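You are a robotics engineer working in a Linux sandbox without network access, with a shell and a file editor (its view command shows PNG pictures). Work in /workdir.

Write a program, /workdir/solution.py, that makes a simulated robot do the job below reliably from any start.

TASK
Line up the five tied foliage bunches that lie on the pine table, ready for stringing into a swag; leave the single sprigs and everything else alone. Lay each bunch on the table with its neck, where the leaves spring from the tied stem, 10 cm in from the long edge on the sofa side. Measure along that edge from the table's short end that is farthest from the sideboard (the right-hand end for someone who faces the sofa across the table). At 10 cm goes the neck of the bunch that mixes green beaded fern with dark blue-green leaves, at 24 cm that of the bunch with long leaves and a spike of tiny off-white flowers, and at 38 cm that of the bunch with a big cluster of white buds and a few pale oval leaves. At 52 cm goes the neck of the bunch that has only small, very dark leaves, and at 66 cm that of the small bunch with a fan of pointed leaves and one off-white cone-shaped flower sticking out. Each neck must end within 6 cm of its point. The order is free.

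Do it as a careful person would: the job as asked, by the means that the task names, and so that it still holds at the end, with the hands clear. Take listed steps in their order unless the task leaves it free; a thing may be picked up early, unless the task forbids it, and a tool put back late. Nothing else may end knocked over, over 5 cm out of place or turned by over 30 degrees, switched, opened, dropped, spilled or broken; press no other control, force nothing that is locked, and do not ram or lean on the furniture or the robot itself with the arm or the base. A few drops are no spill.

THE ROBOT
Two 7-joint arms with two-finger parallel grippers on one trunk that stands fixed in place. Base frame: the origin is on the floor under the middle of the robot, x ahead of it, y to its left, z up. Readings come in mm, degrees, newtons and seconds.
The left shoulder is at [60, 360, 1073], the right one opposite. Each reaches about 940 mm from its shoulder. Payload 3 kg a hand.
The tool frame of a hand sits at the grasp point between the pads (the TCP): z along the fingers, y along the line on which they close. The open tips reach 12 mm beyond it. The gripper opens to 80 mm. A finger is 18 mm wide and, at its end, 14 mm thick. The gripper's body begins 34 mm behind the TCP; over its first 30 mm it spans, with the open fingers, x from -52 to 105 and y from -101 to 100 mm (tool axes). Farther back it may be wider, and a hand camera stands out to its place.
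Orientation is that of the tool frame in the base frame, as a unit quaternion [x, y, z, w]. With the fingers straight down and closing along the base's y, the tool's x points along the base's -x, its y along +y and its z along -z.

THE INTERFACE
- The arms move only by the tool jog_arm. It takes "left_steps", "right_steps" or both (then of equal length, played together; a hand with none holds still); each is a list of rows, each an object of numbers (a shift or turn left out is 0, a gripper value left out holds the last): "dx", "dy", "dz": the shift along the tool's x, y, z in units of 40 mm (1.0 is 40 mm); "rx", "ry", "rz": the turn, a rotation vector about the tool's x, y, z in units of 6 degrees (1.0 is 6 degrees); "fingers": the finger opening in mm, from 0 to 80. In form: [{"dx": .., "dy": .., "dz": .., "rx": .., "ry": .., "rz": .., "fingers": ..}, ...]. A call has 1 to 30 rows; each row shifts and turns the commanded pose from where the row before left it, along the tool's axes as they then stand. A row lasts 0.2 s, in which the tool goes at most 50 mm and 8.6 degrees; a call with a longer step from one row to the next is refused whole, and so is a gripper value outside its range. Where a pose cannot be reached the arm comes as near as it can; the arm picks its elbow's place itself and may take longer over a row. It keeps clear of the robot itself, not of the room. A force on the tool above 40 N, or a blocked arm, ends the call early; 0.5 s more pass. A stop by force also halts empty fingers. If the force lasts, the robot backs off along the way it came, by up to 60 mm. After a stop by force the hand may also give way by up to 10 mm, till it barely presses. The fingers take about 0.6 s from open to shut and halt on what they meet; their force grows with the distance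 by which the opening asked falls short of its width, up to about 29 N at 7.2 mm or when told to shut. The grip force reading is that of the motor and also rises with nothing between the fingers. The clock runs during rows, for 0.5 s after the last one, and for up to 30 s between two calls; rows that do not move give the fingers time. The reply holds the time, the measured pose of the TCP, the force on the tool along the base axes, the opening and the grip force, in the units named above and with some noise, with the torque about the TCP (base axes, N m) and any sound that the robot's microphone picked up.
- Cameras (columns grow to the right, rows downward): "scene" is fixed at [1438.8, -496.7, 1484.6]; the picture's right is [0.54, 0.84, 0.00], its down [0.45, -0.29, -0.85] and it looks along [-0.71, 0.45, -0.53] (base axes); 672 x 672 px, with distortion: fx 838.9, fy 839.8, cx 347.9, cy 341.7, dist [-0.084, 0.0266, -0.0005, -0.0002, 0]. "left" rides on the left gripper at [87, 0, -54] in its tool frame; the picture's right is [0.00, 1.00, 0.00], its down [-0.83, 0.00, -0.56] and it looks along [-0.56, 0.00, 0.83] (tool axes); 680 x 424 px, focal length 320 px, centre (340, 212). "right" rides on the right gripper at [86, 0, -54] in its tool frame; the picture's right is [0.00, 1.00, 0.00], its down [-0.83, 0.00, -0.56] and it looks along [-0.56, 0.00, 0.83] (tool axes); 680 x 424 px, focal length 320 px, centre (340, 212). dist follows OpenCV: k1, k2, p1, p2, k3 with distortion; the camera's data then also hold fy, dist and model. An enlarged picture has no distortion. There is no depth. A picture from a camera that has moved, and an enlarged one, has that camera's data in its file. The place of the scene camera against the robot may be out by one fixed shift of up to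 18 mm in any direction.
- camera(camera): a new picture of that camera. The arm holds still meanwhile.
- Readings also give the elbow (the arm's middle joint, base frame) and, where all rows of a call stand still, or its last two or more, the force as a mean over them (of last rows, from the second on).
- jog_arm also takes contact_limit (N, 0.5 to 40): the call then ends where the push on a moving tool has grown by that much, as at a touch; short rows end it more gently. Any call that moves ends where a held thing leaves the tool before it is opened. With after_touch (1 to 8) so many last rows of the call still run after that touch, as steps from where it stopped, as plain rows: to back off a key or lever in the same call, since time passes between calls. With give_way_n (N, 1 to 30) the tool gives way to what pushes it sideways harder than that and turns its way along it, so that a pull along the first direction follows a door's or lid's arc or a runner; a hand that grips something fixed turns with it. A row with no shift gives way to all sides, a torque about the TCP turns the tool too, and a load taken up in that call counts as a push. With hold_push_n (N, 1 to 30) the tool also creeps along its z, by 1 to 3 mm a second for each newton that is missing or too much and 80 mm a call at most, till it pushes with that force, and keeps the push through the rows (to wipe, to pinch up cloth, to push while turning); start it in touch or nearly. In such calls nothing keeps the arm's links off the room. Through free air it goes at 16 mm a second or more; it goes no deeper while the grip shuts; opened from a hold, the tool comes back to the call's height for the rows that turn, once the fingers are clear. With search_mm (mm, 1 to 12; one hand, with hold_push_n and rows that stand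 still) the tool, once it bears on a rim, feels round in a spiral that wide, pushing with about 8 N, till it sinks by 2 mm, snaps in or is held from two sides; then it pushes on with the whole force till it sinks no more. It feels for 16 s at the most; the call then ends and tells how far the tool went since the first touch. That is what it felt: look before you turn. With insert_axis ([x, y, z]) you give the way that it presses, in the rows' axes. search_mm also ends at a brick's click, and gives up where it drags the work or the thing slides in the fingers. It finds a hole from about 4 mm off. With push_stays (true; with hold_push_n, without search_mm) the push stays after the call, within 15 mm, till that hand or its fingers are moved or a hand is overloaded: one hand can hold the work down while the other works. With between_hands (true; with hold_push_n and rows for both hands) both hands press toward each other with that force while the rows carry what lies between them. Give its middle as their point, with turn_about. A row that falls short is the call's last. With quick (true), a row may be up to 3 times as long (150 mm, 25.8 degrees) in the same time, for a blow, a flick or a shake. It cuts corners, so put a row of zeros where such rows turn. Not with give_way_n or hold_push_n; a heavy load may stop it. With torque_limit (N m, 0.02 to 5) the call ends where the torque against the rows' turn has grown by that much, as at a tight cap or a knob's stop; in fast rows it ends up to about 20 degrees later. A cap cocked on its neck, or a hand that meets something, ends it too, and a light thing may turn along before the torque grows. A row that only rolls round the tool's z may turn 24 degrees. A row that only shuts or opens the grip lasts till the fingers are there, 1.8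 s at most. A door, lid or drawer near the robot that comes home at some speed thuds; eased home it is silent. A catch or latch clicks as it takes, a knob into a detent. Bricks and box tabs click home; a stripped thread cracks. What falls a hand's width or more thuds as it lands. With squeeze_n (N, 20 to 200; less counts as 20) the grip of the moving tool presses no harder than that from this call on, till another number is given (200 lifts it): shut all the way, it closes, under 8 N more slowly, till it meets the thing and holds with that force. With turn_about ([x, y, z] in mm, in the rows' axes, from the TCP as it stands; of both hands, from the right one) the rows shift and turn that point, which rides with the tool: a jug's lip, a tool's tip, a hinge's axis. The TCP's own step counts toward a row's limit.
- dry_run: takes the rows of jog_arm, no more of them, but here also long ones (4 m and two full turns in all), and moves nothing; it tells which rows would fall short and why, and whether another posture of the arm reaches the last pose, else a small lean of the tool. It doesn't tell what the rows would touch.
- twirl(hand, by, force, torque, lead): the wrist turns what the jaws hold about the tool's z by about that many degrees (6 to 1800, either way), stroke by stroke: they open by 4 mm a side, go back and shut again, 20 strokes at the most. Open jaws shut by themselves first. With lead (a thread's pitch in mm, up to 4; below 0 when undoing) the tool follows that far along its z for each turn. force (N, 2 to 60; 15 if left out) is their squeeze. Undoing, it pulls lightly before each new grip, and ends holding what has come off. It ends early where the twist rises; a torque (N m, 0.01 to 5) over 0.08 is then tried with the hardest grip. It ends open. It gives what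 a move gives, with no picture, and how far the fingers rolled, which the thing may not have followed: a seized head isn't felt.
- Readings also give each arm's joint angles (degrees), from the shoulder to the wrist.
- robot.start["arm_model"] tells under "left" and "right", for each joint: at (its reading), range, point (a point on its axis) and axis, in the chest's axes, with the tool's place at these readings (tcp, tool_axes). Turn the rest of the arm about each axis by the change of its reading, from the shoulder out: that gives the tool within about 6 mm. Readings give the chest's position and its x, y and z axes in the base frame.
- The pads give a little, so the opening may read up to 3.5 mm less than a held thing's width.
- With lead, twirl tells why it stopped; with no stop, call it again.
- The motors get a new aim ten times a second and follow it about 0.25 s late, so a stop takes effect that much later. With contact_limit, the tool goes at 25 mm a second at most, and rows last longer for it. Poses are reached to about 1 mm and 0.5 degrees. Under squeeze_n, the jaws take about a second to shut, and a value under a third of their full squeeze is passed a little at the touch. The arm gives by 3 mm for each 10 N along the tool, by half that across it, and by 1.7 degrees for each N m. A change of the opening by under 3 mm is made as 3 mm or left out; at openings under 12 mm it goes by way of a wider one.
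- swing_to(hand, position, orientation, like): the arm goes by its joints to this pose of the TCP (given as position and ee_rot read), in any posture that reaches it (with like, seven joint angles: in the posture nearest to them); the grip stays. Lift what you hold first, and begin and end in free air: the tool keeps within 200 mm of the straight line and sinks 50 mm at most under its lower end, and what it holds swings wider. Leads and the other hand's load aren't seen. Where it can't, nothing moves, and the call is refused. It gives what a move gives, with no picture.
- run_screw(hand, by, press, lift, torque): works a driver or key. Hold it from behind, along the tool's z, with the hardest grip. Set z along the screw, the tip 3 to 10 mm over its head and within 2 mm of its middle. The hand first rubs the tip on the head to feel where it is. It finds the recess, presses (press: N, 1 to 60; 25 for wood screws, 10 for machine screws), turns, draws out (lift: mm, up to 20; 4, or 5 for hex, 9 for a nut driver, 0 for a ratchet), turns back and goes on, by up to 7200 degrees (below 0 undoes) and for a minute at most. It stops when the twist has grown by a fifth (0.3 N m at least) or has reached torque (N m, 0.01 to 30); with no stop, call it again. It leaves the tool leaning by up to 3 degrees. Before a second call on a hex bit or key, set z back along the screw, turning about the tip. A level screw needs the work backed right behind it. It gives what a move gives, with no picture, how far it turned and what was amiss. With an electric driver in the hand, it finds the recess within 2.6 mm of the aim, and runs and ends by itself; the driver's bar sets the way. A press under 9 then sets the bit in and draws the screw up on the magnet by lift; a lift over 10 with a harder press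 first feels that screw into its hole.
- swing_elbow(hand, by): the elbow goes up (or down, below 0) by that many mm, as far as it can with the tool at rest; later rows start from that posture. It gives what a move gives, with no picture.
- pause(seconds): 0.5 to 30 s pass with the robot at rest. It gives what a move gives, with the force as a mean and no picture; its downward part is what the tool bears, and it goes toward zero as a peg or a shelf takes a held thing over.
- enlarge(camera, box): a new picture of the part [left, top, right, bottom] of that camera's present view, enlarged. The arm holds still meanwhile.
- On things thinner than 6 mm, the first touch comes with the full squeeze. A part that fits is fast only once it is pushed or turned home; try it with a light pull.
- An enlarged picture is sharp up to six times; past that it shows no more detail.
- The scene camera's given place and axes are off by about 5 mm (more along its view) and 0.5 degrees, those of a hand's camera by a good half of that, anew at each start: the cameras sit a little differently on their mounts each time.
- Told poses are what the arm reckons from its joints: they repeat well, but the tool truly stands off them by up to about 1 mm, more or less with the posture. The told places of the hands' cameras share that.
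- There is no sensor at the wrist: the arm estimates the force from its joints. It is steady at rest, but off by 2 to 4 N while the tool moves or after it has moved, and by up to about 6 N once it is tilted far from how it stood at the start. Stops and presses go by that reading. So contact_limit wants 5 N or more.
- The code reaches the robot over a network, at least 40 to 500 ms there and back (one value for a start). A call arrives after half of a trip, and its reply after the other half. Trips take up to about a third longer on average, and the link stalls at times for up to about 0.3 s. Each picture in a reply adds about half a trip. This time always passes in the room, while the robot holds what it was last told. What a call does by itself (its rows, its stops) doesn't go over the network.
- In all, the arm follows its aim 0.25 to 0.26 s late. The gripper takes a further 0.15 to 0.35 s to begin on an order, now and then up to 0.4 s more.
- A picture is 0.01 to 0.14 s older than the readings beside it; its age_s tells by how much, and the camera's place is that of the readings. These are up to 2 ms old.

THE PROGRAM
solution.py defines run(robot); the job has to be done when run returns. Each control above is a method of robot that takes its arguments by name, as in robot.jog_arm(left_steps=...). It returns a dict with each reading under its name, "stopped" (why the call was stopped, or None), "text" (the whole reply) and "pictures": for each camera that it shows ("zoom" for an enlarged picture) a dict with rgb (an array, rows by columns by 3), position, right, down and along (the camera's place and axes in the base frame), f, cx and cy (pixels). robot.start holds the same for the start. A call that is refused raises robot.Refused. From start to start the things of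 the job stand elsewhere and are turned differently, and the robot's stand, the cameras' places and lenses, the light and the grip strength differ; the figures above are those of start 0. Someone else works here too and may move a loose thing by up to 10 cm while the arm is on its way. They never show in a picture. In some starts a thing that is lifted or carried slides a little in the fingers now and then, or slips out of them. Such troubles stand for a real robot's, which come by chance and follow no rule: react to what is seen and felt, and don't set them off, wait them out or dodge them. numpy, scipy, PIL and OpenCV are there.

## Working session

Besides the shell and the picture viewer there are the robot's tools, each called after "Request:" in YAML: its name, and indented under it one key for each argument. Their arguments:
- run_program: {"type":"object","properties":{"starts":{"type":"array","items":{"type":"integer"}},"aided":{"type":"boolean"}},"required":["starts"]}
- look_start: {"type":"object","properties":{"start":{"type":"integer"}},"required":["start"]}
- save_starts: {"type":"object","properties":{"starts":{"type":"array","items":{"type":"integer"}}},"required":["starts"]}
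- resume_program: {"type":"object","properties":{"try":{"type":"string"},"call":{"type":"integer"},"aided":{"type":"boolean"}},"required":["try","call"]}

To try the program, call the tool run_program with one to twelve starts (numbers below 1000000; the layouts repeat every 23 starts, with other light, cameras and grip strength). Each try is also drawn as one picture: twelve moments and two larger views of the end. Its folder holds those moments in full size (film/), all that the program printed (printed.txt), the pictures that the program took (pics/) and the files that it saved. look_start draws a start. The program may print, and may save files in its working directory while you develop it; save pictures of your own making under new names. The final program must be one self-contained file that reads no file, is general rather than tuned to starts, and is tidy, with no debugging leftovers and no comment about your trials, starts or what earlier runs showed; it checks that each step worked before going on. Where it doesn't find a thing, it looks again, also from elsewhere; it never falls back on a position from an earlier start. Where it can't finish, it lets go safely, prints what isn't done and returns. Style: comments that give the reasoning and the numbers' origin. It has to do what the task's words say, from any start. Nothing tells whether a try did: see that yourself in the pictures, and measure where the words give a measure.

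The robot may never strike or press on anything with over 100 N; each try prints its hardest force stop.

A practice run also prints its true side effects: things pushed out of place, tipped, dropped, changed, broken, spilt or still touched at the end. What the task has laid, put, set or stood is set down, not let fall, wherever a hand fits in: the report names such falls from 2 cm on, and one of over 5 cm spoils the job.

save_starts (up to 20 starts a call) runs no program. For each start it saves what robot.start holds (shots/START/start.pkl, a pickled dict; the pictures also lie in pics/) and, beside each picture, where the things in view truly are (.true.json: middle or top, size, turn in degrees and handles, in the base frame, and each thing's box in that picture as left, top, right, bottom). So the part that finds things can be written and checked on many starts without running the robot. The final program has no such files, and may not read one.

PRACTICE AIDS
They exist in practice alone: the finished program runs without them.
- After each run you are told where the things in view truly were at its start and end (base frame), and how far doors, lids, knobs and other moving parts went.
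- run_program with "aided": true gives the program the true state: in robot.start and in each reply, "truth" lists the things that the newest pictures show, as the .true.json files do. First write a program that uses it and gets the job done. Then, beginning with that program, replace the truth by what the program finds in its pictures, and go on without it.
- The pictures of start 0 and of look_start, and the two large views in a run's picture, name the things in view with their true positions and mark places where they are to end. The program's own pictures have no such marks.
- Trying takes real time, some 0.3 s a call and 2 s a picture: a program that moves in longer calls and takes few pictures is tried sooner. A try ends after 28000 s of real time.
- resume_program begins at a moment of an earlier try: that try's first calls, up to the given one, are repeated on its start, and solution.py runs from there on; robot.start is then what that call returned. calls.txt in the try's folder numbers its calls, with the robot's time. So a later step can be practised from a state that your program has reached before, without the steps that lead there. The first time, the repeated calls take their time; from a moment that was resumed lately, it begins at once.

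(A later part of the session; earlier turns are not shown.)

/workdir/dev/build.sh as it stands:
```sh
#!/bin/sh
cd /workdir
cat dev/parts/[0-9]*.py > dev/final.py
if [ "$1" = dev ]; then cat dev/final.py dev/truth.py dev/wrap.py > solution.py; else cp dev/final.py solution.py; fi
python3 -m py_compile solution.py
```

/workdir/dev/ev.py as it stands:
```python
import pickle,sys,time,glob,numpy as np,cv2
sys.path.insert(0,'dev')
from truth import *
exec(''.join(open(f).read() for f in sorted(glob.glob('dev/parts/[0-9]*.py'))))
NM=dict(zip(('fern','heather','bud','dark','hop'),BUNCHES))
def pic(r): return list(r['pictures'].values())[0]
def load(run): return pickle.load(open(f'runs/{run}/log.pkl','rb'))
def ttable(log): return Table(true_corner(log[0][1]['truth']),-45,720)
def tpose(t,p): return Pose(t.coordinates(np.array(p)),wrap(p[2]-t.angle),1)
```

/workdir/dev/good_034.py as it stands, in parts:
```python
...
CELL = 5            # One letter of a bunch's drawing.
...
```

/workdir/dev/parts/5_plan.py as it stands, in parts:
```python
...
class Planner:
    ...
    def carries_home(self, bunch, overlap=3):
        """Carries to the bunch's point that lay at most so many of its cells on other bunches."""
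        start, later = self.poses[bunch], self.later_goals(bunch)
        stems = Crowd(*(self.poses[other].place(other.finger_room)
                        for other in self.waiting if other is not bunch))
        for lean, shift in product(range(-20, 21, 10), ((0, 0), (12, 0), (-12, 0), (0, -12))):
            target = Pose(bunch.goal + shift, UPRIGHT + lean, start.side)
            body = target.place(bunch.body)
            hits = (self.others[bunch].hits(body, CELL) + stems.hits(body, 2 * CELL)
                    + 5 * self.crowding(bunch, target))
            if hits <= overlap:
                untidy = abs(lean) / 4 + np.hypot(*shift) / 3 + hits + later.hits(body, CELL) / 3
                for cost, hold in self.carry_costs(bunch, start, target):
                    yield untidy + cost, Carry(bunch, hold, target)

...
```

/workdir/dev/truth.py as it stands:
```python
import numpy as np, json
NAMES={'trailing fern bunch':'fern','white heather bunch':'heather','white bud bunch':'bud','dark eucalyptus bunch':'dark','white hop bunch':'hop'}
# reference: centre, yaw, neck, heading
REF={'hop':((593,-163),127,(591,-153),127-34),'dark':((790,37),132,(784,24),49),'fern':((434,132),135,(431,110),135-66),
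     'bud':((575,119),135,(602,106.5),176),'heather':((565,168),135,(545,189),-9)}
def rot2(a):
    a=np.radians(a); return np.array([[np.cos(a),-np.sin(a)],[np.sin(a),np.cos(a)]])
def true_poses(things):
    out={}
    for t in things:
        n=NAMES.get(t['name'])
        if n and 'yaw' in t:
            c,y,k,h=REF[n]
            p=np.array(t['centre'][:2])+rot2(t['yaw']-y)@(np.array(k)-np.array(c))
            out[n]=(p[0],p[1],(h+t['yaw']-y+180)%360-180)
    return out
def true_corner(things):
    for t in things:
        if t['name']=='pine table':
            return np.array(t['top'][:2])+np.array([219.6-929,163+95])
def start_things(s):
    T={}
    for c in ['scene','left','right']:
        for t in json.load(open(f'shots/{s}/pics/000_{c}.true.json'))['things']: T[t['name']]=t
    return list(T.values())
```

Request:
run_program:
  starts: [2004,70,89,81]
  aided: true

```text
start 2004: the program ran to its end; ended at 396 s after 244 calls; force stops 0; side effects: none; picture: runs/040_start2004/film.png
truly, at the start (base frame, mm): white hop bunch middle [687.0, -202.0, 725.0], turned 170.0 degrees; pine table top [1000.0, -165.0, 720.0], turned 135.0 degrees; dark eucalyptus bunch middle [875.0, 52.0, 734.0], turned 76.0 degrees; white bud bunch middle [645.0, 49.0, 729.0], turned 135.0 degrees; trailing fern bunch middle [504.0, 62.0, 724.0], turned 135.0 degrees; white heather bunch middle [636.0, 97.0, 727.0], turned 135.0 degrees; dark eucalyptus spray of the trailing fern bunch middle [510.0, 137.0, 732.0], turned to 1.3 degrees (shut 0.0, open 30.0); bead fern spray of the trailing fern bunch middle [545.0, 130.0, 728.0], turned to -0.4 degrees (shut 0.0, open 30.0); main spray of the trailing fern bunch middle [564.0, 140.0, 724.0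], turned to 1.3 degrees (shut 0.0, open 30.0); main spray of the white bud bunch middle [553.0, 65.0, 731.0], turned to 3.7 degrees (shut 0.0, open 30.0); sage leaf spray of the white bud bunch middle [610.0, 80.0, 736.0], turned to 0.4 degrees (shut 0.0, open 30.0); white hop spray of the white hop bunch middle [603.0, -168.0, 732.0], turned to -0.6 degrees (shut 0.0, open 30.0); white bud spray of the white bud bunch middle [599.0, 32.0, 738.0], turned to -4.8 degrees (shut 0.0, open 30.0); leaf rosette of the white heather bunch middle [649.0, 89.0, 730.0], turned to -0.8 degrees (shut 0.0, open 30.0); willow leaf spray of the white hop bunch middle [661.0, -149.0, 730.0], turned to -0.4 degrees (shut 0.0, open 30.0); main spray of the white hop bunch middle [668.0, -150.0, 725.0], turned to 0.5 degrees (shut 0.0, open 30.0)
truly, at the end (base frame, mm): white hop bunch middle [825.0, -323.0, 725.0], turned 80.0 degrees; pine table top [1000.0, -165.0, 720.0], turned 135.0 degrees; dark eucalyptus bunch middle [739.0, -200.0, 734.0], turned 124.0 degrees; white bud bunch middle [661.0, -99.0, 727.0], turned 8.0 degrees; trailing fern bunch middle [445.0, 105.0, 724.0], turned 119.0 degrees; white heather bunch middle [565.0, -11.0, 727.0], turned -170.0 degrees; white bud spray of the white bud bunch middle [676.0, -53.0, 740.0], turned to -4.8 degrees (shut 0.0, open 30.0); sage leaf spray of the white bud bunch middle [708.0, -90.0, 733.0], turned to -0.5 degrees (shut 0.0, open 30.0); main spray of the white bud bunch middle [728.0, -34.0, 731.0], turned to 1.5 degrees (shut 0.0, open 30.0); short piece of twine middle [620.0, -112.0, 721.0]; leaf rosette of the white heather bunch middle [579.0, -6.0, 730.0], turned to -1.2 degrees (shut 0.0, open 30.0); main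 spray of the white heather bunch middle [649.0, 35.0, 729.0], turned to -0.3 degrees (shut 0.0, open 30.0); willow leaf spray of the white heather bunch middle [615.0, 56.0, 728.0], turned to -0.2 degrees (shut 0.0, open 30.0); dark eucalyptus spray of the dark eucalyptus bunch middle [777.0, -176.0, 736.0], turned to -2.0 degrees (shut 0.0, open 30.0); main spray of the dark eucalyptus bunch middle [802.0, -155.0, 729.0], turned to -0.0 degrees (shut 0.0, open 30.0); twine offcut middle [887.0, -102.0, 721.0]
truly, parts that move: dark eucalyptus spray of the trailing fern bunch turns from 0 (shut) to 30 (open) degrees: 1.3 at the start, 0 to 1.3 on the way, 1.2 at the end; bead fern spray of the trailing fern bunch turns from 0 (shut) to 30 (open) degrees: -0.4 at the start, -1.8 to -0.1 on the way, -0.4 at the end; main spray of the trailing fern bunch turns from 0 (shut) to 30 (open) degrees: 1.3 at the start, -2.5 to 1.8 on the way, 1.2 at the end; main spray of the white bud bunch turns from 0 (shut) to 30 (open) degrees: 3.7 at the start, -0.9 to 3.7 on the way, 1.5 at the end; sage leaf spray of the white bud bunch turns from 0 (shut) to 30 (open) degrees: 0.4 at the start, -1 to 1.1 on the way, -0.5 at the end; white hop spray of the white hop bunch turns from 0 (shut) to 30 (open) degrees: -0.6 at the start, -2.3 to -0.6 on the way, -1.1 at the end; white bud spray of the white bud bunch turns from 0 (shut) to 30 (open) degrees: -4.8 at the start, -4.8 to -3.6 on the way, -4.8 at the end; leaf rosette of the white heather bunch turns from 0 (shut) to 30 (open) degrees: -0.8 at the start, -2.3 to -0.8 on the way, -1.2 at the end
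   cal right [2.7 3.8] 710.2 719.8 [296.  84.] -45.2
Carry: cone flower bunch, right arm
   fit 0.83 (1.2 -2.6 0) (1.8 1.3 -2) f0 p0 h-0.2 w5.0
   tilt/foot 0/47(h47 f-1) 0/47(h47 f-1)
Sweep: white bud bunch, right arm
Carry: white bud bunch, right arm
   fit 0.61 (-3.9 2.9 0) (2.5 0.3 0) f0 p6 h0.4 w4.3
   tilt/foot 25/30(h47 f-1) 25/30(h46 f-1)
Carry: fern bunch, right arm
   fit 0.76 (-2.5 -3.9 -1) (0.9 -1.0 1) f0 p0 h1.1 w4.7
   tilt/foot 13/25(h47 f-1) 13/24(h47 f-1)
Carry: flower spike bunch, right arm
   fit 0.69 (2.3 3.1 -3) (0.5 -1.7 0) f0 p0 h0.6 w9.3
   tilt/foot 0/46(h47 f-1) 0/45(h47 f-1)
   cal left [ 1.6 -2.1] 719.8 720.2 [296.  84.] -45.2
Carry: dark leaf bunch, left arm
   fit 0.76 (-7.5 -1.0 -1) (-0.5 -0.1 4) f180 p18 h1.5 w5.3
   tilt/foot 17/14(h47 f-1) 17/15(h47 f-1)
Carry: dark leaf bunch, left arm
   fit 0.71 (-3.6 6.1 -3) (-0.2 -0.2 2) f180 p0 h1.0 w5.9
   tilt/foot 0/46(h47 f-1) 1/45(h48 f-1)
Carry: dark leaf bunch, right arm
   fit 0.64 (-2.9 -0.9 -1) (-1.5 0.2 4) f0 p-6 h-0.2 w5.9
   tilt/foot 0/47(h47 f-1) 0/46(h46 f-1)
Done: the neck of the fern bunch is 6 mm from its point
Done: the neck of the flower spike bunch is 4 mm from its point
Done: the neck of the white bud bunch is 4 mm from its point
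Done: the neck of the dark leaf bunch is 7 mm from its point
Done: the neck of the cone flower bunch is 10 mm from its point

start 70: the program ran to its end; ended at 370 s after 232 calls; force stops 0; side effects: none; picture: runs/040_start70/film.png
truly, at the start (base frame, mm): white hop bunch middle [584.0, -146.0, 725.0], turned 163.0 degrees; pine table top [964.0, -130.0, 720.0], turned 135.0 degrees; dark eucalyptus bunch middle [794.0, 43.0, 734.0], turned 60.0 degrees; white bud bunch middle [610.0, 84.0, 729.0], turned 135.0 degrees; trailing fern bunch middle [469.0, 97.0, 724.0], turned 135.0 degrees; white heather bunch middle [601.0, 133.0, 727.0], turned 135.0 degrees; sage leaf spray of the white bud bunch middle [574.0, 116.0, 736.0], turned to 0.4 degrees (shut 0.0, open 30.0); leaf rosette of the white heather bunch middle [614.0, 124.0, 730.0], turned to -0.8 degrees (shut 0.0, open 30.0); main spray of the trailing fern bunch middle [528.0, 175.0, 724.0], turned to 1.3 degrees (shut 0.0, open 30.0); bead fern spray of the trailing fern bunch middle [509.0, 165.0, 728.0], turned to -0.4 degrees (shut 0.0, open 30.0); white bud spray of the white bud bunch middle [563.0, 67.0, 738.0], turned to -4.8 degrees (shut 0.0, open 30.0); main spray of the white bud bunch middle [518.0, 100.0, 731.0], turned to 3.7 degrees (shut 0.0, open 30.0); dark eucalyptus spray of the trailing fern bunch middle [474.0, 173.0, 732.0], turned to 1.3 degrees (shut 0.0, open 30.0); white hop spray of the white hop bunch middle [505.0, -101.0, 732.0], turned to -0.5 degrees (shut 0.0, open 30.0); willow leaf spray of the white heather bunch middle [685.0, 131.0, 728.0], turned to -0.2 degrees (shut 0.0, open 30.0); main spray of the white heather bunch middle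 [687.0, 91.0, 729.0], turned to -0.3 degrees (shut 0.0, open 30.0)
truly, at the end (base frame, mm): white hop bunch middle [789.0, -283.0, 725.0], turned 82.0 degrees; pine table top [964.0, -130.0, 720.0], turned 135.0 degrees; dark eucalyptus bunch middle [704.0, -162.0, 734.0], turned 126.0 degrees; white bud bunch middle [603.0, -87.0, 727.0], turned 3.0 degrees; trailing fern bunch middle [404.0, 140.0, 724.0], turned 119.0 degrees; white heather bunch middle [527.0, 24.0, 727.0], turned -172.0 degrees; white bud spray of the white bud bunch middle [623.0, -42.0, 740.0], turned to -4.4 degrees (shut 0.0, open 30.0); sage leaf spray of the white bud bunch middle [651.0, -83.0, 733.0], turned to -0.9 degrees (shut 0.0, open 30.0); main spray of the white bud bunch middle [677.0, -29.0, 731.0], turned to 1.1 degrees (shut 0.0, open 30.0); short piece of twine middle [583.0, -77.0, 721.0]; leaf rosette of the white heather bunch middle [541.0, 29.0, 730.0], turned to -1.2 degrees (shut 0.0, open 30.0); main spray of the white heather bunch middle [612.0, 69.0, 729.0], turned to -0.3 degrees (shut 0.0, open 30.0); willow leaf spray of the white heather bunch middle [579.0, 91.0, 728.0], turned to -0.2 degrees (shut 0.0, open 30.0); dark eucalyptus spray of the dark eucalyptus bunch middle [742.0, -137.0, 736.0], turned to -2.0 degrees (shut 0.0, open 30.0); main spray of the dark eucalyptus bunch middle [767.0, -116.0, 729.0], turned to -0.0 degrees (shut 0.0, open 30.0); twine offcut middle [851.0, -67.0, 721.0]
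truly, parts that move: sage leaf spray of the white bud bunch turns from 0 (shut) to 30 (open) degrees: 0.4 at the start, -0.9 to 1.1 on the way, -0.9 at the end; leaf rosette of the white heather bunch turns from 0 (shut) to 30 (open) degrees: -0.8 at the start, -2.3 to -0.8 on the way, -1.2 at the end; main spray of the trailing fern bunch turns from 0 (shut) to 30 (open) degrees: 1.3 at the start, -7.4 to 3.1 on the way, 1.4 at the end; bead fern spray of the trailing fern bunch turns from 0 (shut) to 30 (open) degrees: -0.4 at the start, -2.8 to 0.6 on the way, -0.3 at the end; white bud spray of the white bud bunch turns from 0 (shut) to 30 (open) degrees: -4.8 at the start, -4.9 to -3.5 on the way, -4.4 at the end; main spray of the white bud bunch turns from 0 (shut) to 30 (open) degrees: 3.7 at the start, -0.9 to 3.7 on the way, 1.1 at the end; dark eucalyptus spray of the trailing fern bunch turns from 0 (shut) to 30 (open) degrees: 1.3 at the start, -5.4 to 1.9 on the way, 1.4 at the end; white hop spray of the white hop bunch turns from 0 (shut) to 30 (open) degrees: -0.5 at the start, -2.3 to -0.3 on the way, -0.5 at the end
   cal right [-1.9  2.5] 718.0 720.0 [255. 117.] -44.7
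Carry: cone flower bunch, right arm
   fit 0.88 (1.9 0.6 0) (1.0 -0.5 -3) f0 p0 h0.4 w4.5
   tilt/foot 1/46(h47 f-1) 1/48(h48 f-1)
Sweep: white bud bunch, right arm
Carry: white bud bunch, right arm
   fit 0.78 (0.2 -1.1 0) (-1.2 -1.9 -2) f0 p6 h0.8 w3.9
   tilt/foot 27/29(h47 f-1) 27/29(h47 f-1)
Carry: fern bunch, right arm
   fit 0.85 (-3.9 0.1 0) (-0.1 -1.1 0) f0 p0 h0.6 w4.2
   tilt/foot 2/44(h47 f-1) 2/44(h47 f-1)
Carry: flower spike bunch, right arm
   fit 0.79 (-4.5 3.0 -1) (-2.2 -0.3 1) f0 p0 h1.4 w8.7
   tilt/foot 0/45(h46 f-1) 1/46(h47 f-1)
Sweep: dark leaf bunch, right arm
   cal left [ 1.  -0.1] 720.0 720.3 [255. 117.] -44.7
Carry: dark leaf bunch, left arm
   fit 0.85 (-3.6 0.1 -1) (-0.6 -0.5 4) f180 p0 h1.0 w5.3
   tilt/foot 0/46(h47 f-1) 0/45(h47 f-1)
Carry: dark leaf bunch, right arm
   fit 0.68 (-3.2 3.1 0) (-2.0 1.4 6) f0 p0 h0.8 w5.3
   tilt/foot 0/46(h47 f-1) 1/45(h47 f-1)
Done: the neck of the fern bunch is 4 mm from its point
Done: the neck of the flower spike bunch is 2 mm from its point
Done: the neck of the white bud bunch is 29 mm from its point
Done: the neck of the dark leaf bunch is 7 mm from its point
Done: the neck of the cone flower bunch is 15 mm from its point

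start 89: the program ran to its end; ended at 341 s after 218 calls; force stops 0; side effects: none; picture: runs/040_start89/film.png
truly, at the start (base frame, mm): white hop bunch middle [582.0, -158.0, 725.0], turned 151.0 degrees; pine table top [964.0, -130.0, 720.0], turned 135.0 degrees; dark eucalyptus bunch middle [819.0, 61.0, 734.0], turned 120.0 degrees; white bud bunch middle [610.0, 84.0, 729.0], turned 136.0 degrees; trailing fern bunch middle [432.0, 53.0, 724.0], turned 160.0 degrees; white heather bunch middle [601.0, 133.0, 727.0], turned 135.0 degrees; sage leaf spray of the white bud bunch middle [574.0, 116.0, 736.0], turned to -0.3 degrees (shut 0.0, open 30.0); white hop spray of the white hop bunch middle [514.0, -98.0, 732.0], turned to -0.7 degrees (shut 0.0, open 30.0); leaf rosette of the white heather bunch middle [614.0, 124.0, 730.0], turned to -0.8 degrees (shut 0.0, open 30.0); willow leaf spray of the white hop bunch middle [574.0, -99.0, 730.0], turned to -0.4 degrees (shut 0.0, open 30.0); main spray of the white bud bunch middle [518.0, 99.0, 729.0], turned to 1.7 degrees (shut 0.0, open 30.0); white bud spray of the white bud bunch middle [564.0, 67.0, 739.0], turned to -4.7 degrees (shut 0.0, open 30.0); main spray of the white hop bunch middle [581.0, -102.0, 725.0], turned to 0.6 degrees (shut 0.0, open 30.0); willow leaf spray of the white heather bunch middle [685.0, 131.0, 728.0], turned to -0.2 degrees (shut 0.0, open 30.0); main spray of the trailing fern bunch middle [453.0, 149.0, 724.0], turned to 1.2 degrees (shut 0.0, open 30.0); bead fern spray of the trailing fern bunch middle [440.0, 132.0, 728.0], turned to -0.4 degrees (shut 0.0, open 30.0)
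truly, at the end (base frame, mm): white hop bunch middle [784.0, -283.0, 725.0], turned 81.0 degrees; pine table top [964.0, -130.0, 720.0], turned 135.0 degrees; dark eucalyptus bunch middle [699.0, -160.0, 734.0], turned 124.0 degrees; white bud bunch middle [619.0, -59.0, 727.0], turned 8.0 degrees; trailing fern bunch middle [408.0, 143.0, 724.0], turned 108.0 degrees; white heather bunch middle [524.0, 30.0, 727.0], turned -170.0 degrees; white bud spray of the white bud bunch middle [635.0, -13.0, 740.0], turned to -4.5 degrees (shut 0.0, open 30.0); sage leaf spray of the white bud bunch middle [666.0, -50.0, 733.0], turned to -0.5 degrees (shut 0.0, open 30.0); main spray of the white bud bunch middle [687.0, 5.0, 731.0], turned to 1.6 degrees (shut 0.0, open 30.0); short piece of twine middle [584.0, -76.0, 721.0]; leaf rosette of the white heather bunch middle [538.0, 36.0, 730.0], turned to -1.3 degrees (shut 0.0, open 30.0); main spray of the white heather bunch middle [607.0, 77.0, 729.0], turned to -0.3 degrees (shut 0.0, open 30.0); dark eucalyptus spray of the dark eucalyptus bunch middle [738.0, -136.0, 736.0], turned to -2.0 degrees (shut 0.0, open 30.0); willow leaf spray of the white heather bunch middle [573.0, 99.0, 728.0], turned to -0.2 degrees (shut 0.0, open 30.0); main spray of the dark eucalyptus bunch middle [763.0, -116.0, 729.0], turned to -0.0 degrees (shut 0.0, open 30.0); twine offcut middle [851.0, -67.0, 721.0]
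truly, parts that move: sage leaf spray of the white bud bunch turns from 0 (shut) to 30 (open) degrees: -0.3 at the start, -0.7 to 0.1 on the way, -0.5 at the end; white hop spray of the white hop bunch turns from 0 (shut) to 30 (open) degrees: -0.7 at the start, -2.7 to 0.6 on the way, -1.1 at the end; leaf rosette of the white heather bunch turns from 0 (shut) to 30 (open) degrees: -0.8 at the start, -1.6 to -0.8 on the way, -1.3 at the end; willow leaf spray of the white hop bunch turns from 0 (shut) to 30 (open) degrees: -0.4 at the start, -2.3 to -0 on the way, -0 at the end; main spray of the white bud bunch turns from 0 (shut) to 30 (open) degrees: 1.7 at the start, -1 to 1.7 on the way, 1.6 at the end; white bud spray of the white bud bunch turns from 0 (shut) to 30 (open) degrees: -4.7 at the start, -4.7 to -3.7 on the way, -4.5 at the end; main spray of the white hop bunch turns from 0 (shut) to 30 (open) degrees: 0.6 at the start, -1.2 to 0.6 on the way, 0.3 at the end; willow leaf spray of the white heather bunch turns from 0 (shut) to 30 (open) degrees: -0.2 at the start, -5.7 to -0.2 on the way, -0.2 at the end
   cal right [1.  3.4] 717.7 719.6 [253. 124.] -45.3
Carry: cone flower bunch, right arm
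   fit 0.85 (2.7 0.3 0) (1.2 -0.1 -3) f0 p0 h0.9 w5.0
   tilt/foot 6/44(h48 f-1) 6/44(h47 f-1)
Sweep: white bud bunch, right arm
Carry: white bud bunch, right arm
   fit 0.78 (-1.2 2.0 0) (-0.4 -1.6 -3) f0 p6 h1.2 w4.3
   tilt/foot 24/30(h46 f-1) 24/30(h47 f-1)
Carry: flower spike bunch, right arm
   fit 0.75 (-1.9 1.5 -2) (-2.5 -1.0 -2) f0 p0 h1.2 w8.9
   tilt/foot 0/45(h46 f-1) 0/45(h47 f-1)
Carry: fern bunch, right arm
   fit 0.80 (-2.9 2.6 -1) (-0.2 0.4 1) f0 p0 h0.5 w4.3
   tilt/foot 10/32(h48 f-1) 11/27(h46 f-1)
   cal left [-2.3 -0.8] 719.6 720.0 [253. 124.] -45.3
Carry: dark leaf bunch, left arm
   fit 0.89 (-8.5 3.4 -2) (1.1 0.2 3) f180 p12 h1.0 w6.3
   tilt/foot 0/46(h47 f-1) 1/1(h46 f-1)
Carry: dark leaf bunch, right arm
   fit 0.70 (-8.9 0.6 -2) (-2.9 0.0 3) f0 p-6 h1.1 w5.6
   tilt/foot 1/45(h46 f-1) 8/33(h48 f-1)
Done: the neck of the fern bunch is 2 mm from its point
Done: the neck of the flower spike bunch is 2 mm from its point
Done: the neck of the white bud bunch is 4 mm from its point
Done: the neck of the dark leaf bunch is 5 mm from its point
Done: the neck of the cone flower bunch is 10 mm from its point

start 81: the program ran to its end; ended at 286 s after 170 calls; force stops 0; side effects: none; picture: runs/040_start81/film.png
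truly, at the start (base frame, mm): white hop bunch middle [621.0, -188.0, 725.0], turned 145.0 degrees; pine table top [1000.0, -165.0, 720.0], turned 135.0 degrees; dark eucalyptus bunch middle [834.0, -42.0, 734.0], turned 135.0 degrees; white bud bunch middle [645.0, 49.0, 729.0], turned 135.0 degrees; trailing fern bunch middle [504.0, 62.0, 724.0], turned 135.0 degrees; white heather bunch middle [636.0, 97.0, 727.0], turned 135.0 degrees; white hop spray of the white hop bunch middle [560.0, -121.0, 732.0], turned to -1.9 degrees (shut 0.0, open 30.0); willow leaf spray of the white hop bunch middle [620.0, -129.0, 730.0], turned to -0.4 degrees (shut 0.0, open 30.0); main spray of the white hop bunch middle [626.0, -132.0, 726.0], turned to 1.6 degrees (shut 0.0, open 30.0); short piece of twine middle [618.0, -108.0, 721.0]; main spray of the trailing fern bunch middle [564.0, 140.0, 724.0], turned to 1.3 degrees (shut 0.0, open 30.0); bead fern spray of the trailing fern bunch middle [545.0, 130.0, 728.0], turned to -0.4 degrees (shut 0.0, open 30.0); dark eucalyptus spray of the trailing fern bunch middle [510.0, 137.0, 732.0], turned to 1.3 degrees (shut 0.0, open 30.0); sage leaf spray of the white bud bunch middle [610.0, 80.0, 736.0], turned to 0.4 degrees (shut 0.0, open 30.0); leaf rosette of the white heather bunch middle [649.0, 89.0, 730.0], turned to -0.8 degrees (shut 0.0, open 30.0); main spray of the white bud bunch middle [553.0, 65.0, 731.0], turned to 3.7 degrees (shut 0.0, open 30.0)
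truly, at the end (base frame, mm): white hop bunch middle [820.0, -318.0, 725.0], turned 82.0 degrees; pine table top [1000.0, -165.0, 720.0], turned 135.0 degrees; dark eucalyptus bunch middle [733.0, -195.0, 734.0], turned 135.0 degrees; white bud bunch middle [656.0, -97.0, 727.0], turned 6.0 degrees; trailing fern bunch middle [438.0, 108.0, 724.0], turned 119.0 degrees; white heather bunch middle [559.0, -6.0, 727.0], turned -169.0 degrees; white bud spray of the white bud bunch middle [674.0, -52.0, 740.0], turned to -4.7 degrees (shut 0.0, open 30.0); sage leaf spray of the white bud bunch middle [704.0, -90.0, 733.0], turned to -0.6 degrees (shut 0.0, open 30.0); main spray of the white bud bunch middle [727.0, -36.0, 731.0], turned to 1.7 degrees (shut 0.0, open 30.0); short piece of twine middle [619.0, -112.0, 721.0]; leaf rosette of the white heather bunch middle [573.0, 0.0, 730.0], turned to -1.1 degrees (shut 0.0, open 30.0); main spray of the white heather bunch middle [642.0, 43.0, 729.0], turned to -0.3 degrees (shut 0.0, open 30.0); dark eucalyptus spray of the dark eucalyptus bunch middle [766.0, -164.0, 736.0], turned to -2.0 degrees (shut 0.0, open 30.0); willow leaf spray of the white heather bunch middle [608.0, 64.0, 728.0], turned to -0.2 degrees (shut 0.0, open 30.0); main spray of the dark eucalyptus bunch middle [787.0, -139.0, 729.0], turned to 0.0 degrees (shut 0.0, open 30.0); twine offcut middle [887.0, -102.0, 721.0]
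truly, parts that move: white hop spray of the white hop bunch turns from 0 (shut) to 30 (open) degrees: -1.9 at the start, -2.3 to -1.4 on the way, -1.4 at the end; willow leaf spray of the white hop bunch turns from 0 (shut) to 30 (open) degrees: -0.4 at the start, -2.1 to -0.3 on the way, -0.3 at the end; main spray of the white hop bunch turns from 0 (shut) to 30 (open) degrees: 1.6 at the start, -1.2 to 1.6 on the way, 0 at the end; main spray of the trailing fern bunch turns from 0 (shut) to 30 (open) degrees: 1.3 at the start, -4.2 to 1.6 on the way, 1.3 at the end; bead fern spray of the trailing fern bunch turns from 0 (shut) to 30 (open) degrees: -0.4 at the start, -2.8 to -0.2 on the way, -0.4 at the end; dark eucalyptus spray of the trailing fern bunch turns from 0 (shut) to 30 (open) degrees: 1.3 at the start, -1.2 to 1.3 on the way, 1.3 at the end; sage leaf spray of the white bud bunch turns from 0 (shut) to 30 (open) degrees: 0.4 at the start, -0.6 to 1.1 on the way, -0.6 at the end; leaf rosette of the white heather bunch turns from 0 (shut) to 30 (open) degrees: -0.8 at the start, -2.3 to -0.8 on the way, -1.1 at the end
   cal right [1.7 0.3] 719.6 719.8 [288.  86.] -44.9
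Carry: cone flower bunch, right arm
   fit 0.82 (-1.2 2.1 0) (0.8 -1.3 -3) f0 p0 h1.1 w4.9
   tilt/foot 2/45(h48 f-1) 2/45(h48 f-1)
Carry: dark leaf bunch, right arm
   fit 0.86 (-4.5 -1.6 0) (-3.0 -1.3 3) f0 p-12 h1.0 w5.8
   tilt/foot 4/40(h46 f-1) 4/39(h47 f-1)
Sweep: white bud bunch, right arm
Carry: white bud bunch, right arm
   fit 0.87 (2.0 1.1 0) (0.4 -4.2 -2) f0 p6 h0.4 w4.1
   tilt/foot 28/30(h47 f-1) 28/30(h47 f-1)
Carry: fern bunch, right arm
   fit 0.82 (-6.0 2.3 0) (-0.5 -0.1 3) f0 p0 h1.5 w4.1
   tilt/foot 12/26(h47 f-1) 12/25(h47 f-1)
Carry: flower spike bunch, right arm
   fit 0.83 (-3.1 -1.5 0) (-3.5 -1.2 0) f0 p0 h1.0 w8.4
   tilt/foot 0/46(h47 f-1) 0/44(h47 f-1)
Done: the neck of the fern bunch is 5 mm from its point
Done: the neck of the flower spike bunch is 2 mm from its point
Done: the neck of the white bud bunch is 4 mm from its point
Done: the neck of the dark leaf bunch is 2 mm from its point
Done: the neck of the cone flower bunch is 3 mm from its point
```

```bash
cd /workdir && python3 dev/t17.py runs/040_start70 5 6 200 0 500 450
```

```text
11 surveys
5 140_zoom.png 78 {'fern': ([104.0, 86.0], 98), 'flow': ([198.0, 247.0], 47), 'cone': ([655.0, 93.0], 92), 'dark': ([423.0, 308.0], 20), 'whit': ([384.0, 96.0], 95)}
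6 168_zoom.png 106 {'fern': ([104.0, 86.0], 98), 'flow': ([246.0, 91.0], 90), 'cone': ([655.0, 93.0], 92), 'dark': ([423.0, 308.0], 20), 'whit': ([382.0, 96.0], 93)}
7 186_zoom.png 109 {'fern': ([104.0, 86.0], 98), 'flow': ([246.0, 91.0], 90), 'whit': ([382.0, 63.0], 88), 'cone': ([655.0, 93.0], 92), 'dark': ([423.0, 308.0], 20)}
8 206_zoom.png 106 {'fern': ([109.0, 86.0], 99), 'flow': ([248.0, 91.0], 90), 'cone': ([660.0, 98.0], 92), 'dark': ([428.0, 311.0], 21), 'whit': ([387.0, 66.0], 89)}
9 235_zoom.png 96 {'fern': ([109.0, 86.0], 99), 'flow': ([248.0, 91.0], 90), 'cone': ([660.0, 98.0], 92), 'whit': ([387.0, 66.0], 89), 'dark': ([346.0, 290.0], 132)}
10 265_zoom.png 97 {'fern': ([104.0, 86.0], 98), 'flow': ([246.0, 91.0], 90), 'whit': ([382.0, 63.0], 88), 'cone': ([655.0, 93.0], 92), 'dark': ([518.0, 95.0], 86)}
```

View /workdir/dev/v.png

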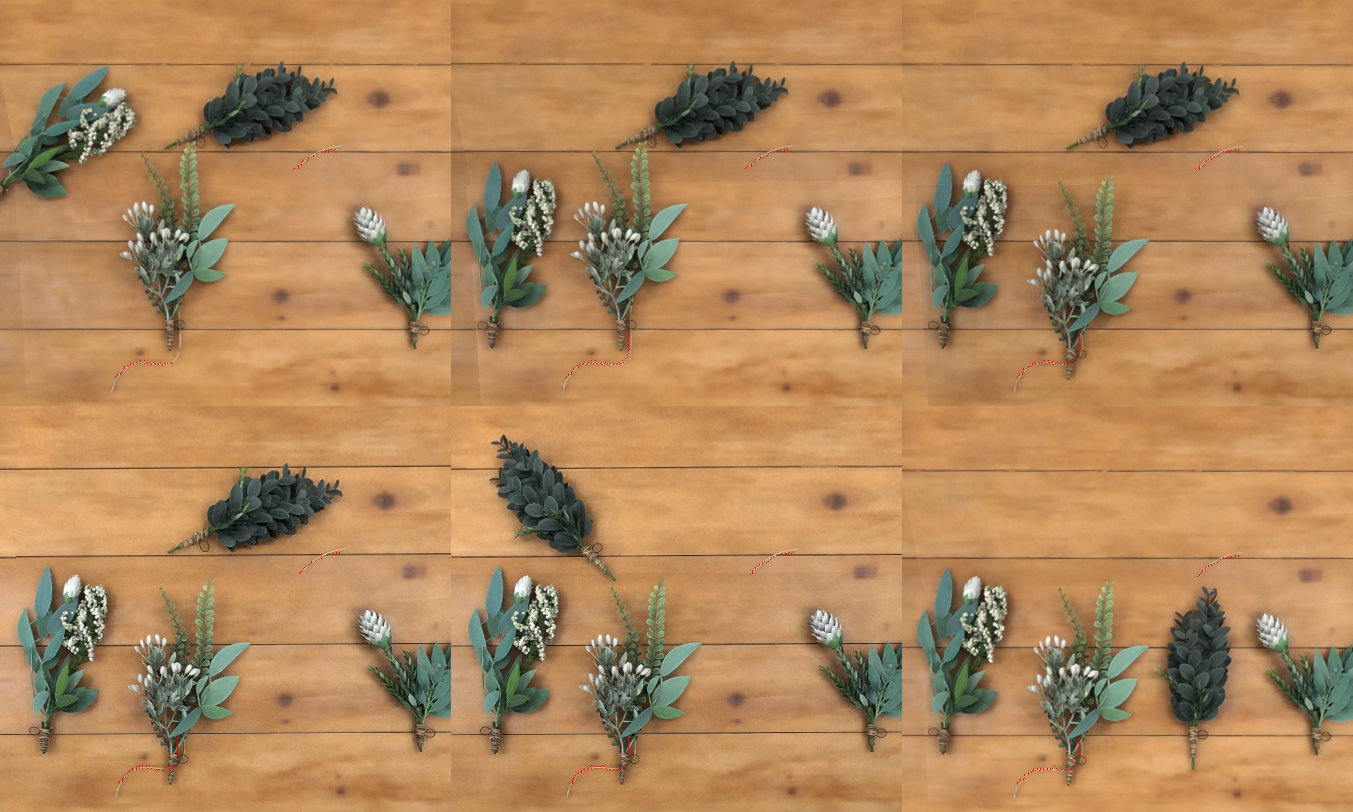

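```bash
cd /workdir && python3 - <<'E'
p='dev/parts/5_plan.py'; s=open(p).read()
s=s.replace('''            hits = (self.others[bunch].hits(body, CELL) + stems.hits(body, 2 * CELL)
''','''            # A bunch settles up to 7 degrees askew, which moves its far leaves by 20 mm.
            hits = (self.others[bunch].hits(body, CELL) + stems.hits(body, 20)
''')
open(p,'w').write(s)
E
python3 dev/t18.py; cp dev/good_034.py /tmp/old.py; timeout 500 python3 dev/t21.py | cut -c1-260
```

```text
0 ho:r da:l-6 bu:lSW bu:lF fe:lF(100,100,100)<tw195> he:l  2s
1 ho:r bu:rSW bu:r6(380,100,80) fe:r(100,100,100)<tw195> he:r da:lF(340,300,135) da:r  3s
2 ho:r fe:r(100,100,100)<tw229> da:r-6 bu:rSW bu:r he:r  2s
3 ho:r bu:rSW bu:r6 fe:r(100,100,100)<tw195> he:r da:lF24(340,380,45)<tw132> da:l(220,340,90) da:r-6  5s
4 ho:r da:r-6 bu:rSW bu:r6 fe:r(100,100,100)<tw195> he:r  1s
5 ho:r da:r-6 bu:rSW bu:r6 fe:r(100,100,100)<tw195> he:r  1s
6 ho:r da:r bu:rSW bu:r6 fe:r(100,100,100)<tw195> he:r  1s
7 ho:r bu:rSW bu:r fe:r(100,100,100)<tw195> he:r da:l-6(460,100,45) da:r  3s
8 ho:r bu:rSW bu:r6 fe:r(100,100,100)<tw195> he:r da:lDR da:l  8s
9 ho:r da:r bu:rSW bu:r6 fe:r(100,100,100)<tw195> he:r  1s
10 ho:r bu:rSW bu:r6(380,100,100) fe:r(100,100,100)<tw195> he:r da:l-6(460,100,45) da:r  3s
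11 ho:r bu:rSW bu:r fe:r(100,100,100)<tw195> he:r da:rDR da:r  7s
12 ho:r da:r-12(520,100,100)<tw14> bu:rSW bu:r6 fe:r(100,100,100)<tw195> he:r  1s
13 ho:r bu:rSW bu:r fe:r(100,100,100)<tw195> he:r da:lDR da:l  8s
14 ho:r da:r bu:rSW bu:r fe:r(100,100,100)<tw195> he:r  2s
15 ho:r da:r bu:rSW bu:r fe:r(100,100,100)<tw198> he:r  1s
16 ho:r da:r bu:rSW bu:r6 fe:r(100,100,100)<tw195> he:r  1s
17 ho:r da:r fe:r(100,100,100)<tw229> bu:rSW bu:r6 he:r  2s
18 ho:r bu:rSW bu:r6 he:r fe:r<tw200> da:l-6(460,100,45) da:r  4s
19 ho:r bu:rSW bu:r fe:r(100,100,100)<tw195> he:r da:lDR da:r  6s
20 ho:r bu:rSW bu:r6 fe:r(100,100,100)<tw226> he:r da:rF18(260,340,90)<tw175> da:r-6  4s
21 ho:r da:r bu:rSW bu:r6 fe:r(100,100,100)<tw195> he:r  1s
22 ho:r bu:rSW bu:r6 fe:r(100,100,100)<tw195> he:r da:lDR da:l-6  5s
024_start119 L4 0s 
024_start122 L7 1s 
024_start125 L10 3s 2: da:lF24(508,100,70) -> bu:rSweep | 6: da:lF24(508,100,70) -> da:l-6(460,100,45) | 7: da:rF12(520,100,70) -> da:r-12(508,100,110)
024_start128 L13 3s 
024_start133 L18 1s 2: da:lF24(508,100,70) -> bu:rSweep | 6: da:lF24(508,100,70) -> da:l(260,340,90) | 7: da:lF24(508,100,70) -> da:l-6(460,100,45)
024_start134 L19 4s 
025_start231 L1 1s 2: da:lF24(508,100,70) -> bu:rSweep | 3: bu:r(380,100,80) -> bu:r(380,100,110) | 8: da:lF24(508,100,70) -> da:l(260,340,90)
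025_start233 L3 1s 
025_start235 L5 0s 
025_start245 L15 0s 
025_start246 L16 0s 
025_start250 L20 1s 2: da:lF24(508,100,70) -> bu:rSweep | 3: bu:r -> bu:r(380,100,100) | 6: da:lF24(508,100,70) -> da:lF12(260,340,90) | 7: da:lF24(508,100,70) -> da:lF12(260,340,90)
025_start251 L21 0s 
025_start4606 L6 0s 
030_start1012 L0 0s 
030_start1014 L2 0s 
030_start1020 L8 4s 12: da:l-12 -> da:l-12(508,100,90)
030_start1023 L11 3s 
030_start1024 L12 0s 2: da:r-12 -> da:r-12(520,100,110)
030_start1034 L22 3s 11: da:lF30(532,100,80) -> da:lF30(460,380,90)
034_start2009 L8 3s 
034_start2010 L9 0s 
034_start2012 L11 3s 8: da:r-12(540,140,90) -> da:r-12(500,300,135)
034_start2015 L14 0s 
034_start2018 L17 0s 
034_start2020 L19 3s 
035_start2002 L1 1s 2: da:lF24(508,100,70) -> bu:rSweep | 3: bu:r(380,100,80) -> bu:r(380,100,110) | 6: da:lF24(508,100,70) -> da:lF(340,300,135) | 7: da:lF24(508,100,70) -> da:lF(340,300,135)
035_start2004 L3 1s 6: - -> da:lF24(340,380,45) | 7: da:lF18(260,340,90) -> da:lF18(220,380,180)
035_start2006 L5 0s 
035_start2014 L13 3s 
035_start2021 L20 1s 2: da:lF24(508,100,70) -> bu:rSweep | 3: bu:r -> bu:r(380,100,100) | 6: da:lF24(508,100,70) -> da:lF12(260,340,90) | 7: da:lF24(508,100,70) -> da:lF12(260,340,90)
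035_start2023 L22 2s 
```

```bash
cd /workdir && sh dev/build.sh && cp solution.py dev/cand_041.py && grep -nE "truth|pickle|INJECT|open\(" solution.py; awk 'length>100' solution.py; python3 -m pyflakes solution.py 2>&1 | head; sed -n '/^class Hold/,/^class Planner/p;/def next_move/,/def buried/p;/def carry_costs/,/def sweeps/p' solution.py
```

```text
python3.13: No module named pyflakes
class Hold(namedtuple('Hold', 'arm flip pitch')):
    """A way to hold a stem: the fingers close across it, with the camera behind the stem (flip 0)
    or over the leaves (flip 180). A lean gains up to 3 mm of reach a degree."""

    def firm(self):
        """Leaning well back from the leaves, only the pads' corners pinch, and the bunch sags."""
        return (self.pitch if self.flip else -self.pitch) <= 6


# A lean lowers one side of the hand. These keep it above the bunch's own leaves and the table.
PITCHES = {0: range(-12, 13, 6), 180: range(0, 31, 6)}
# From the grip: where a hand that leans steeply comes lower than other bunches' leaves.
LOW_SIDE = patch((-110, -100), (-30, 100), 20)
RISKY = 1000        # The cost of a carry that may disturb litter; only a last resort.
# The three kinds of move. A target is a Pose; start and end are the fingertips' table points.
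Carry = namedtuple('Carry', 'bunch hold target')
Sweep = namedtuple('Sweep', 'bunch hold start end')
Drag = namedtuple('Drag', 'bunch hold start end')


class Planner:
    def next_move(self):
        """The best move now, or None if nothing helps."""
        on_top = [bunch for bunch in self.waiting if not self.buried(bunch)]
        ready = [bunch for bunch in self.waiting if self.ready(bunch)]
        top_ready = [bunch for bunch in on_top if bunch in ready]
        top_stuck = [bunch for bunch in on_top if bunch not in ready]
        # From the surest kind of move to the last resort.
        kinds = ((self.carries_home, top_ready), (self.sweeps, top_stuck),
                 (self.carries_home, ready), (self.carries_aside, top_ready),
                 (self.drags, top_stuck), (self.carries_aside, ready),
                 (partial(self.carries_home, overlap=np.inf), self.waiting))
        for limit, (moves, bunches) in product((RISKY, np.inf), kinds):
            options = [option for bunch in bunches for option in moves(bunch) if option[0] < limit]
            if options:
                return min(options, key=lambda option: option[0])[1]
        return None

    def buried(self, bunch):
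    def carry_costs(self, bunch, start, target):
        """(cost, hold) for each hold that gets the bunch from one pose to the other."""
        grip, middle = np.array([-bunch.grip, 0]), bunch.leaves.mean(axis=0)
        for hold in self.holds:
            strains = [self.strain(bunch, hold, pose) for pose in (start, target)]
            if max(strains) > 1:
                continue
            first, last = (hold.arm.wound(self.table.point(pose.place(grip)),
                                          self.table.angle + pose.heading + hold.flip)
                           for pose in (start, target))
            # The fingers go in a straight line, and the bunch turns about them.
            sites = np.linspace(start.place(grip), target.place(grip), 16)
            headings = start.heading + np.linspace(0, last - first, 16)
            way = [Pose(site - turn(heading) @ grip, heading, start.side)
                   for site, heading in zip(sites, headings)]
            # All of the way has to be in reach, and a bunch that slips has to land on the table.
            if all(self.strain(bunch, hold, pose) <= 1.1 and pose.place(middle).min() > 15
                   for pose in way[3:-1:3]):
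                cost = 2 * sum(strains) + abs(last - first) / 90 + self.hold_cost(bunch, hold)
                for pose in () if -6 <= hold.pitch <= 12 else (start, target):
                    cost += self.others[bunch].hits(pose.place(LOW_SIDE + grip), 10)
                yield cost + self.trail_cost(bunch, hold, way[1:]), hold

    def trail_cost(self, bunch, hold, way):
        """What the far end of a sagging bunch would brush as it trails over the table."""
        length = bunch.leaves[:, 0].max()
        if hold.firm() and length < 190:        # The long fern sags in any hold.
            return 0
        end = bunch.leaves[bunch.leaves[:, 0] > 0.7 * length]
        trail = np.vstack([pose.place(end) for pose in way])
        return RISKY * self.litter.hits(trail, 12) + self.others[bunch].hits(trail, CELL) / 50

    def firmly_held(self, bunch, pose):
        return any(hold.firm() and self.strain(bunch, hold, pose) < 0.7 for hold in self.holds)

    def later_goals(self, bunch):
        """The room that the other waiting bunches will need."""
        return Crowd(*(other.goal_pose(self.poses[other].side).place(other.body)
                       for other in self.waiting if other is not bunch))

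    def carries_home(self, bunch, overlap=3):
        """Carries to the bunch's point that lay at most so many of its cells on other bunches."""
        start, later = self.poses[bunch], self.later_goals(bunch)
        stems = Crowd(*(self.poses[other].place(other.finger_room)
                        for other in self.waiting if other is not bunch))
        for lean, shift in product(range(-20, 21, 10), ((0, 0), (12, 0), (-12, 0), (0, -12))):
            target = Pose(bunch.goal + shift, UPRIGHT + lean, start.side)
            body = target.place(bunch.body)
            # A bunch settles up to 7 degrees askew, which moves its far leaves by 20 mm.
            hits = (self.others[bunch].hits(body, CELL) + stems.hits(body, 20)
                    + 5 * self.crowding(bunch, target))
            if hits <= overlap:
                untidy = abs(lean) / 4 + np.hypot(*shift) / 3 + hits + later.hits(body, CELL) / 3
                for cost, hold in self.carry_costs(bunch, start, target):
                    yield untidy + cost, Carry(bunch, hold, target)

    def carries_aside(self, bunch):
        """Carries to a free spot, for the other arm to take over or to make way for a bunch."""
        start, later = self.poses[bunch], self.later_goals(bunch)
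        goal = bunch.goal_pose(start.side)
        in_the_way = (later.hits(self.bodies[bunch], CELL)
                      + self.others[bunch].hits(self.bodies[bunch], CELL) > 2)
        if not in_the_way and any(cost < RISKY for cost, _ in self.carry_costs(bunch, start, goal)):
            return
        spots = []
        for neck, heading in product(patch((100, 100), (700, 380), 40), range(0, 181, 45)):
            spot = Pose(neck, heading, start.side)
            body = spot.place(bunch.body)
            room = np.vstack([body, spot.place(bunch.finger_room * [1, 1.5])])
            if room.min() > 20 and not self.others[bunch].hits(room, 15):
                spots.append((later.hits(body, CELL) / 10 + self.litter.hits(room, 8) / 3
                              + np.linalg.norm(neck - bunch.goal) / 40, spot))
        for awkward, spot in spots:
            onward = [cost for cost, _ in self.carry_costs(bunch, spot, goal)]
            if self.firmly_held(bunch, spot) and not self.firmly_held(bunch, start):
                onward.append(30)       # A gain in itself, though two more carries must follow.
            for cost, hold in self.carry_costs(bunch, start, spot) if onward else ():
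                yield awkward + cost + min(onward), Carry(bunch, hold, spot)

    def sweeps(self, bunch):
```

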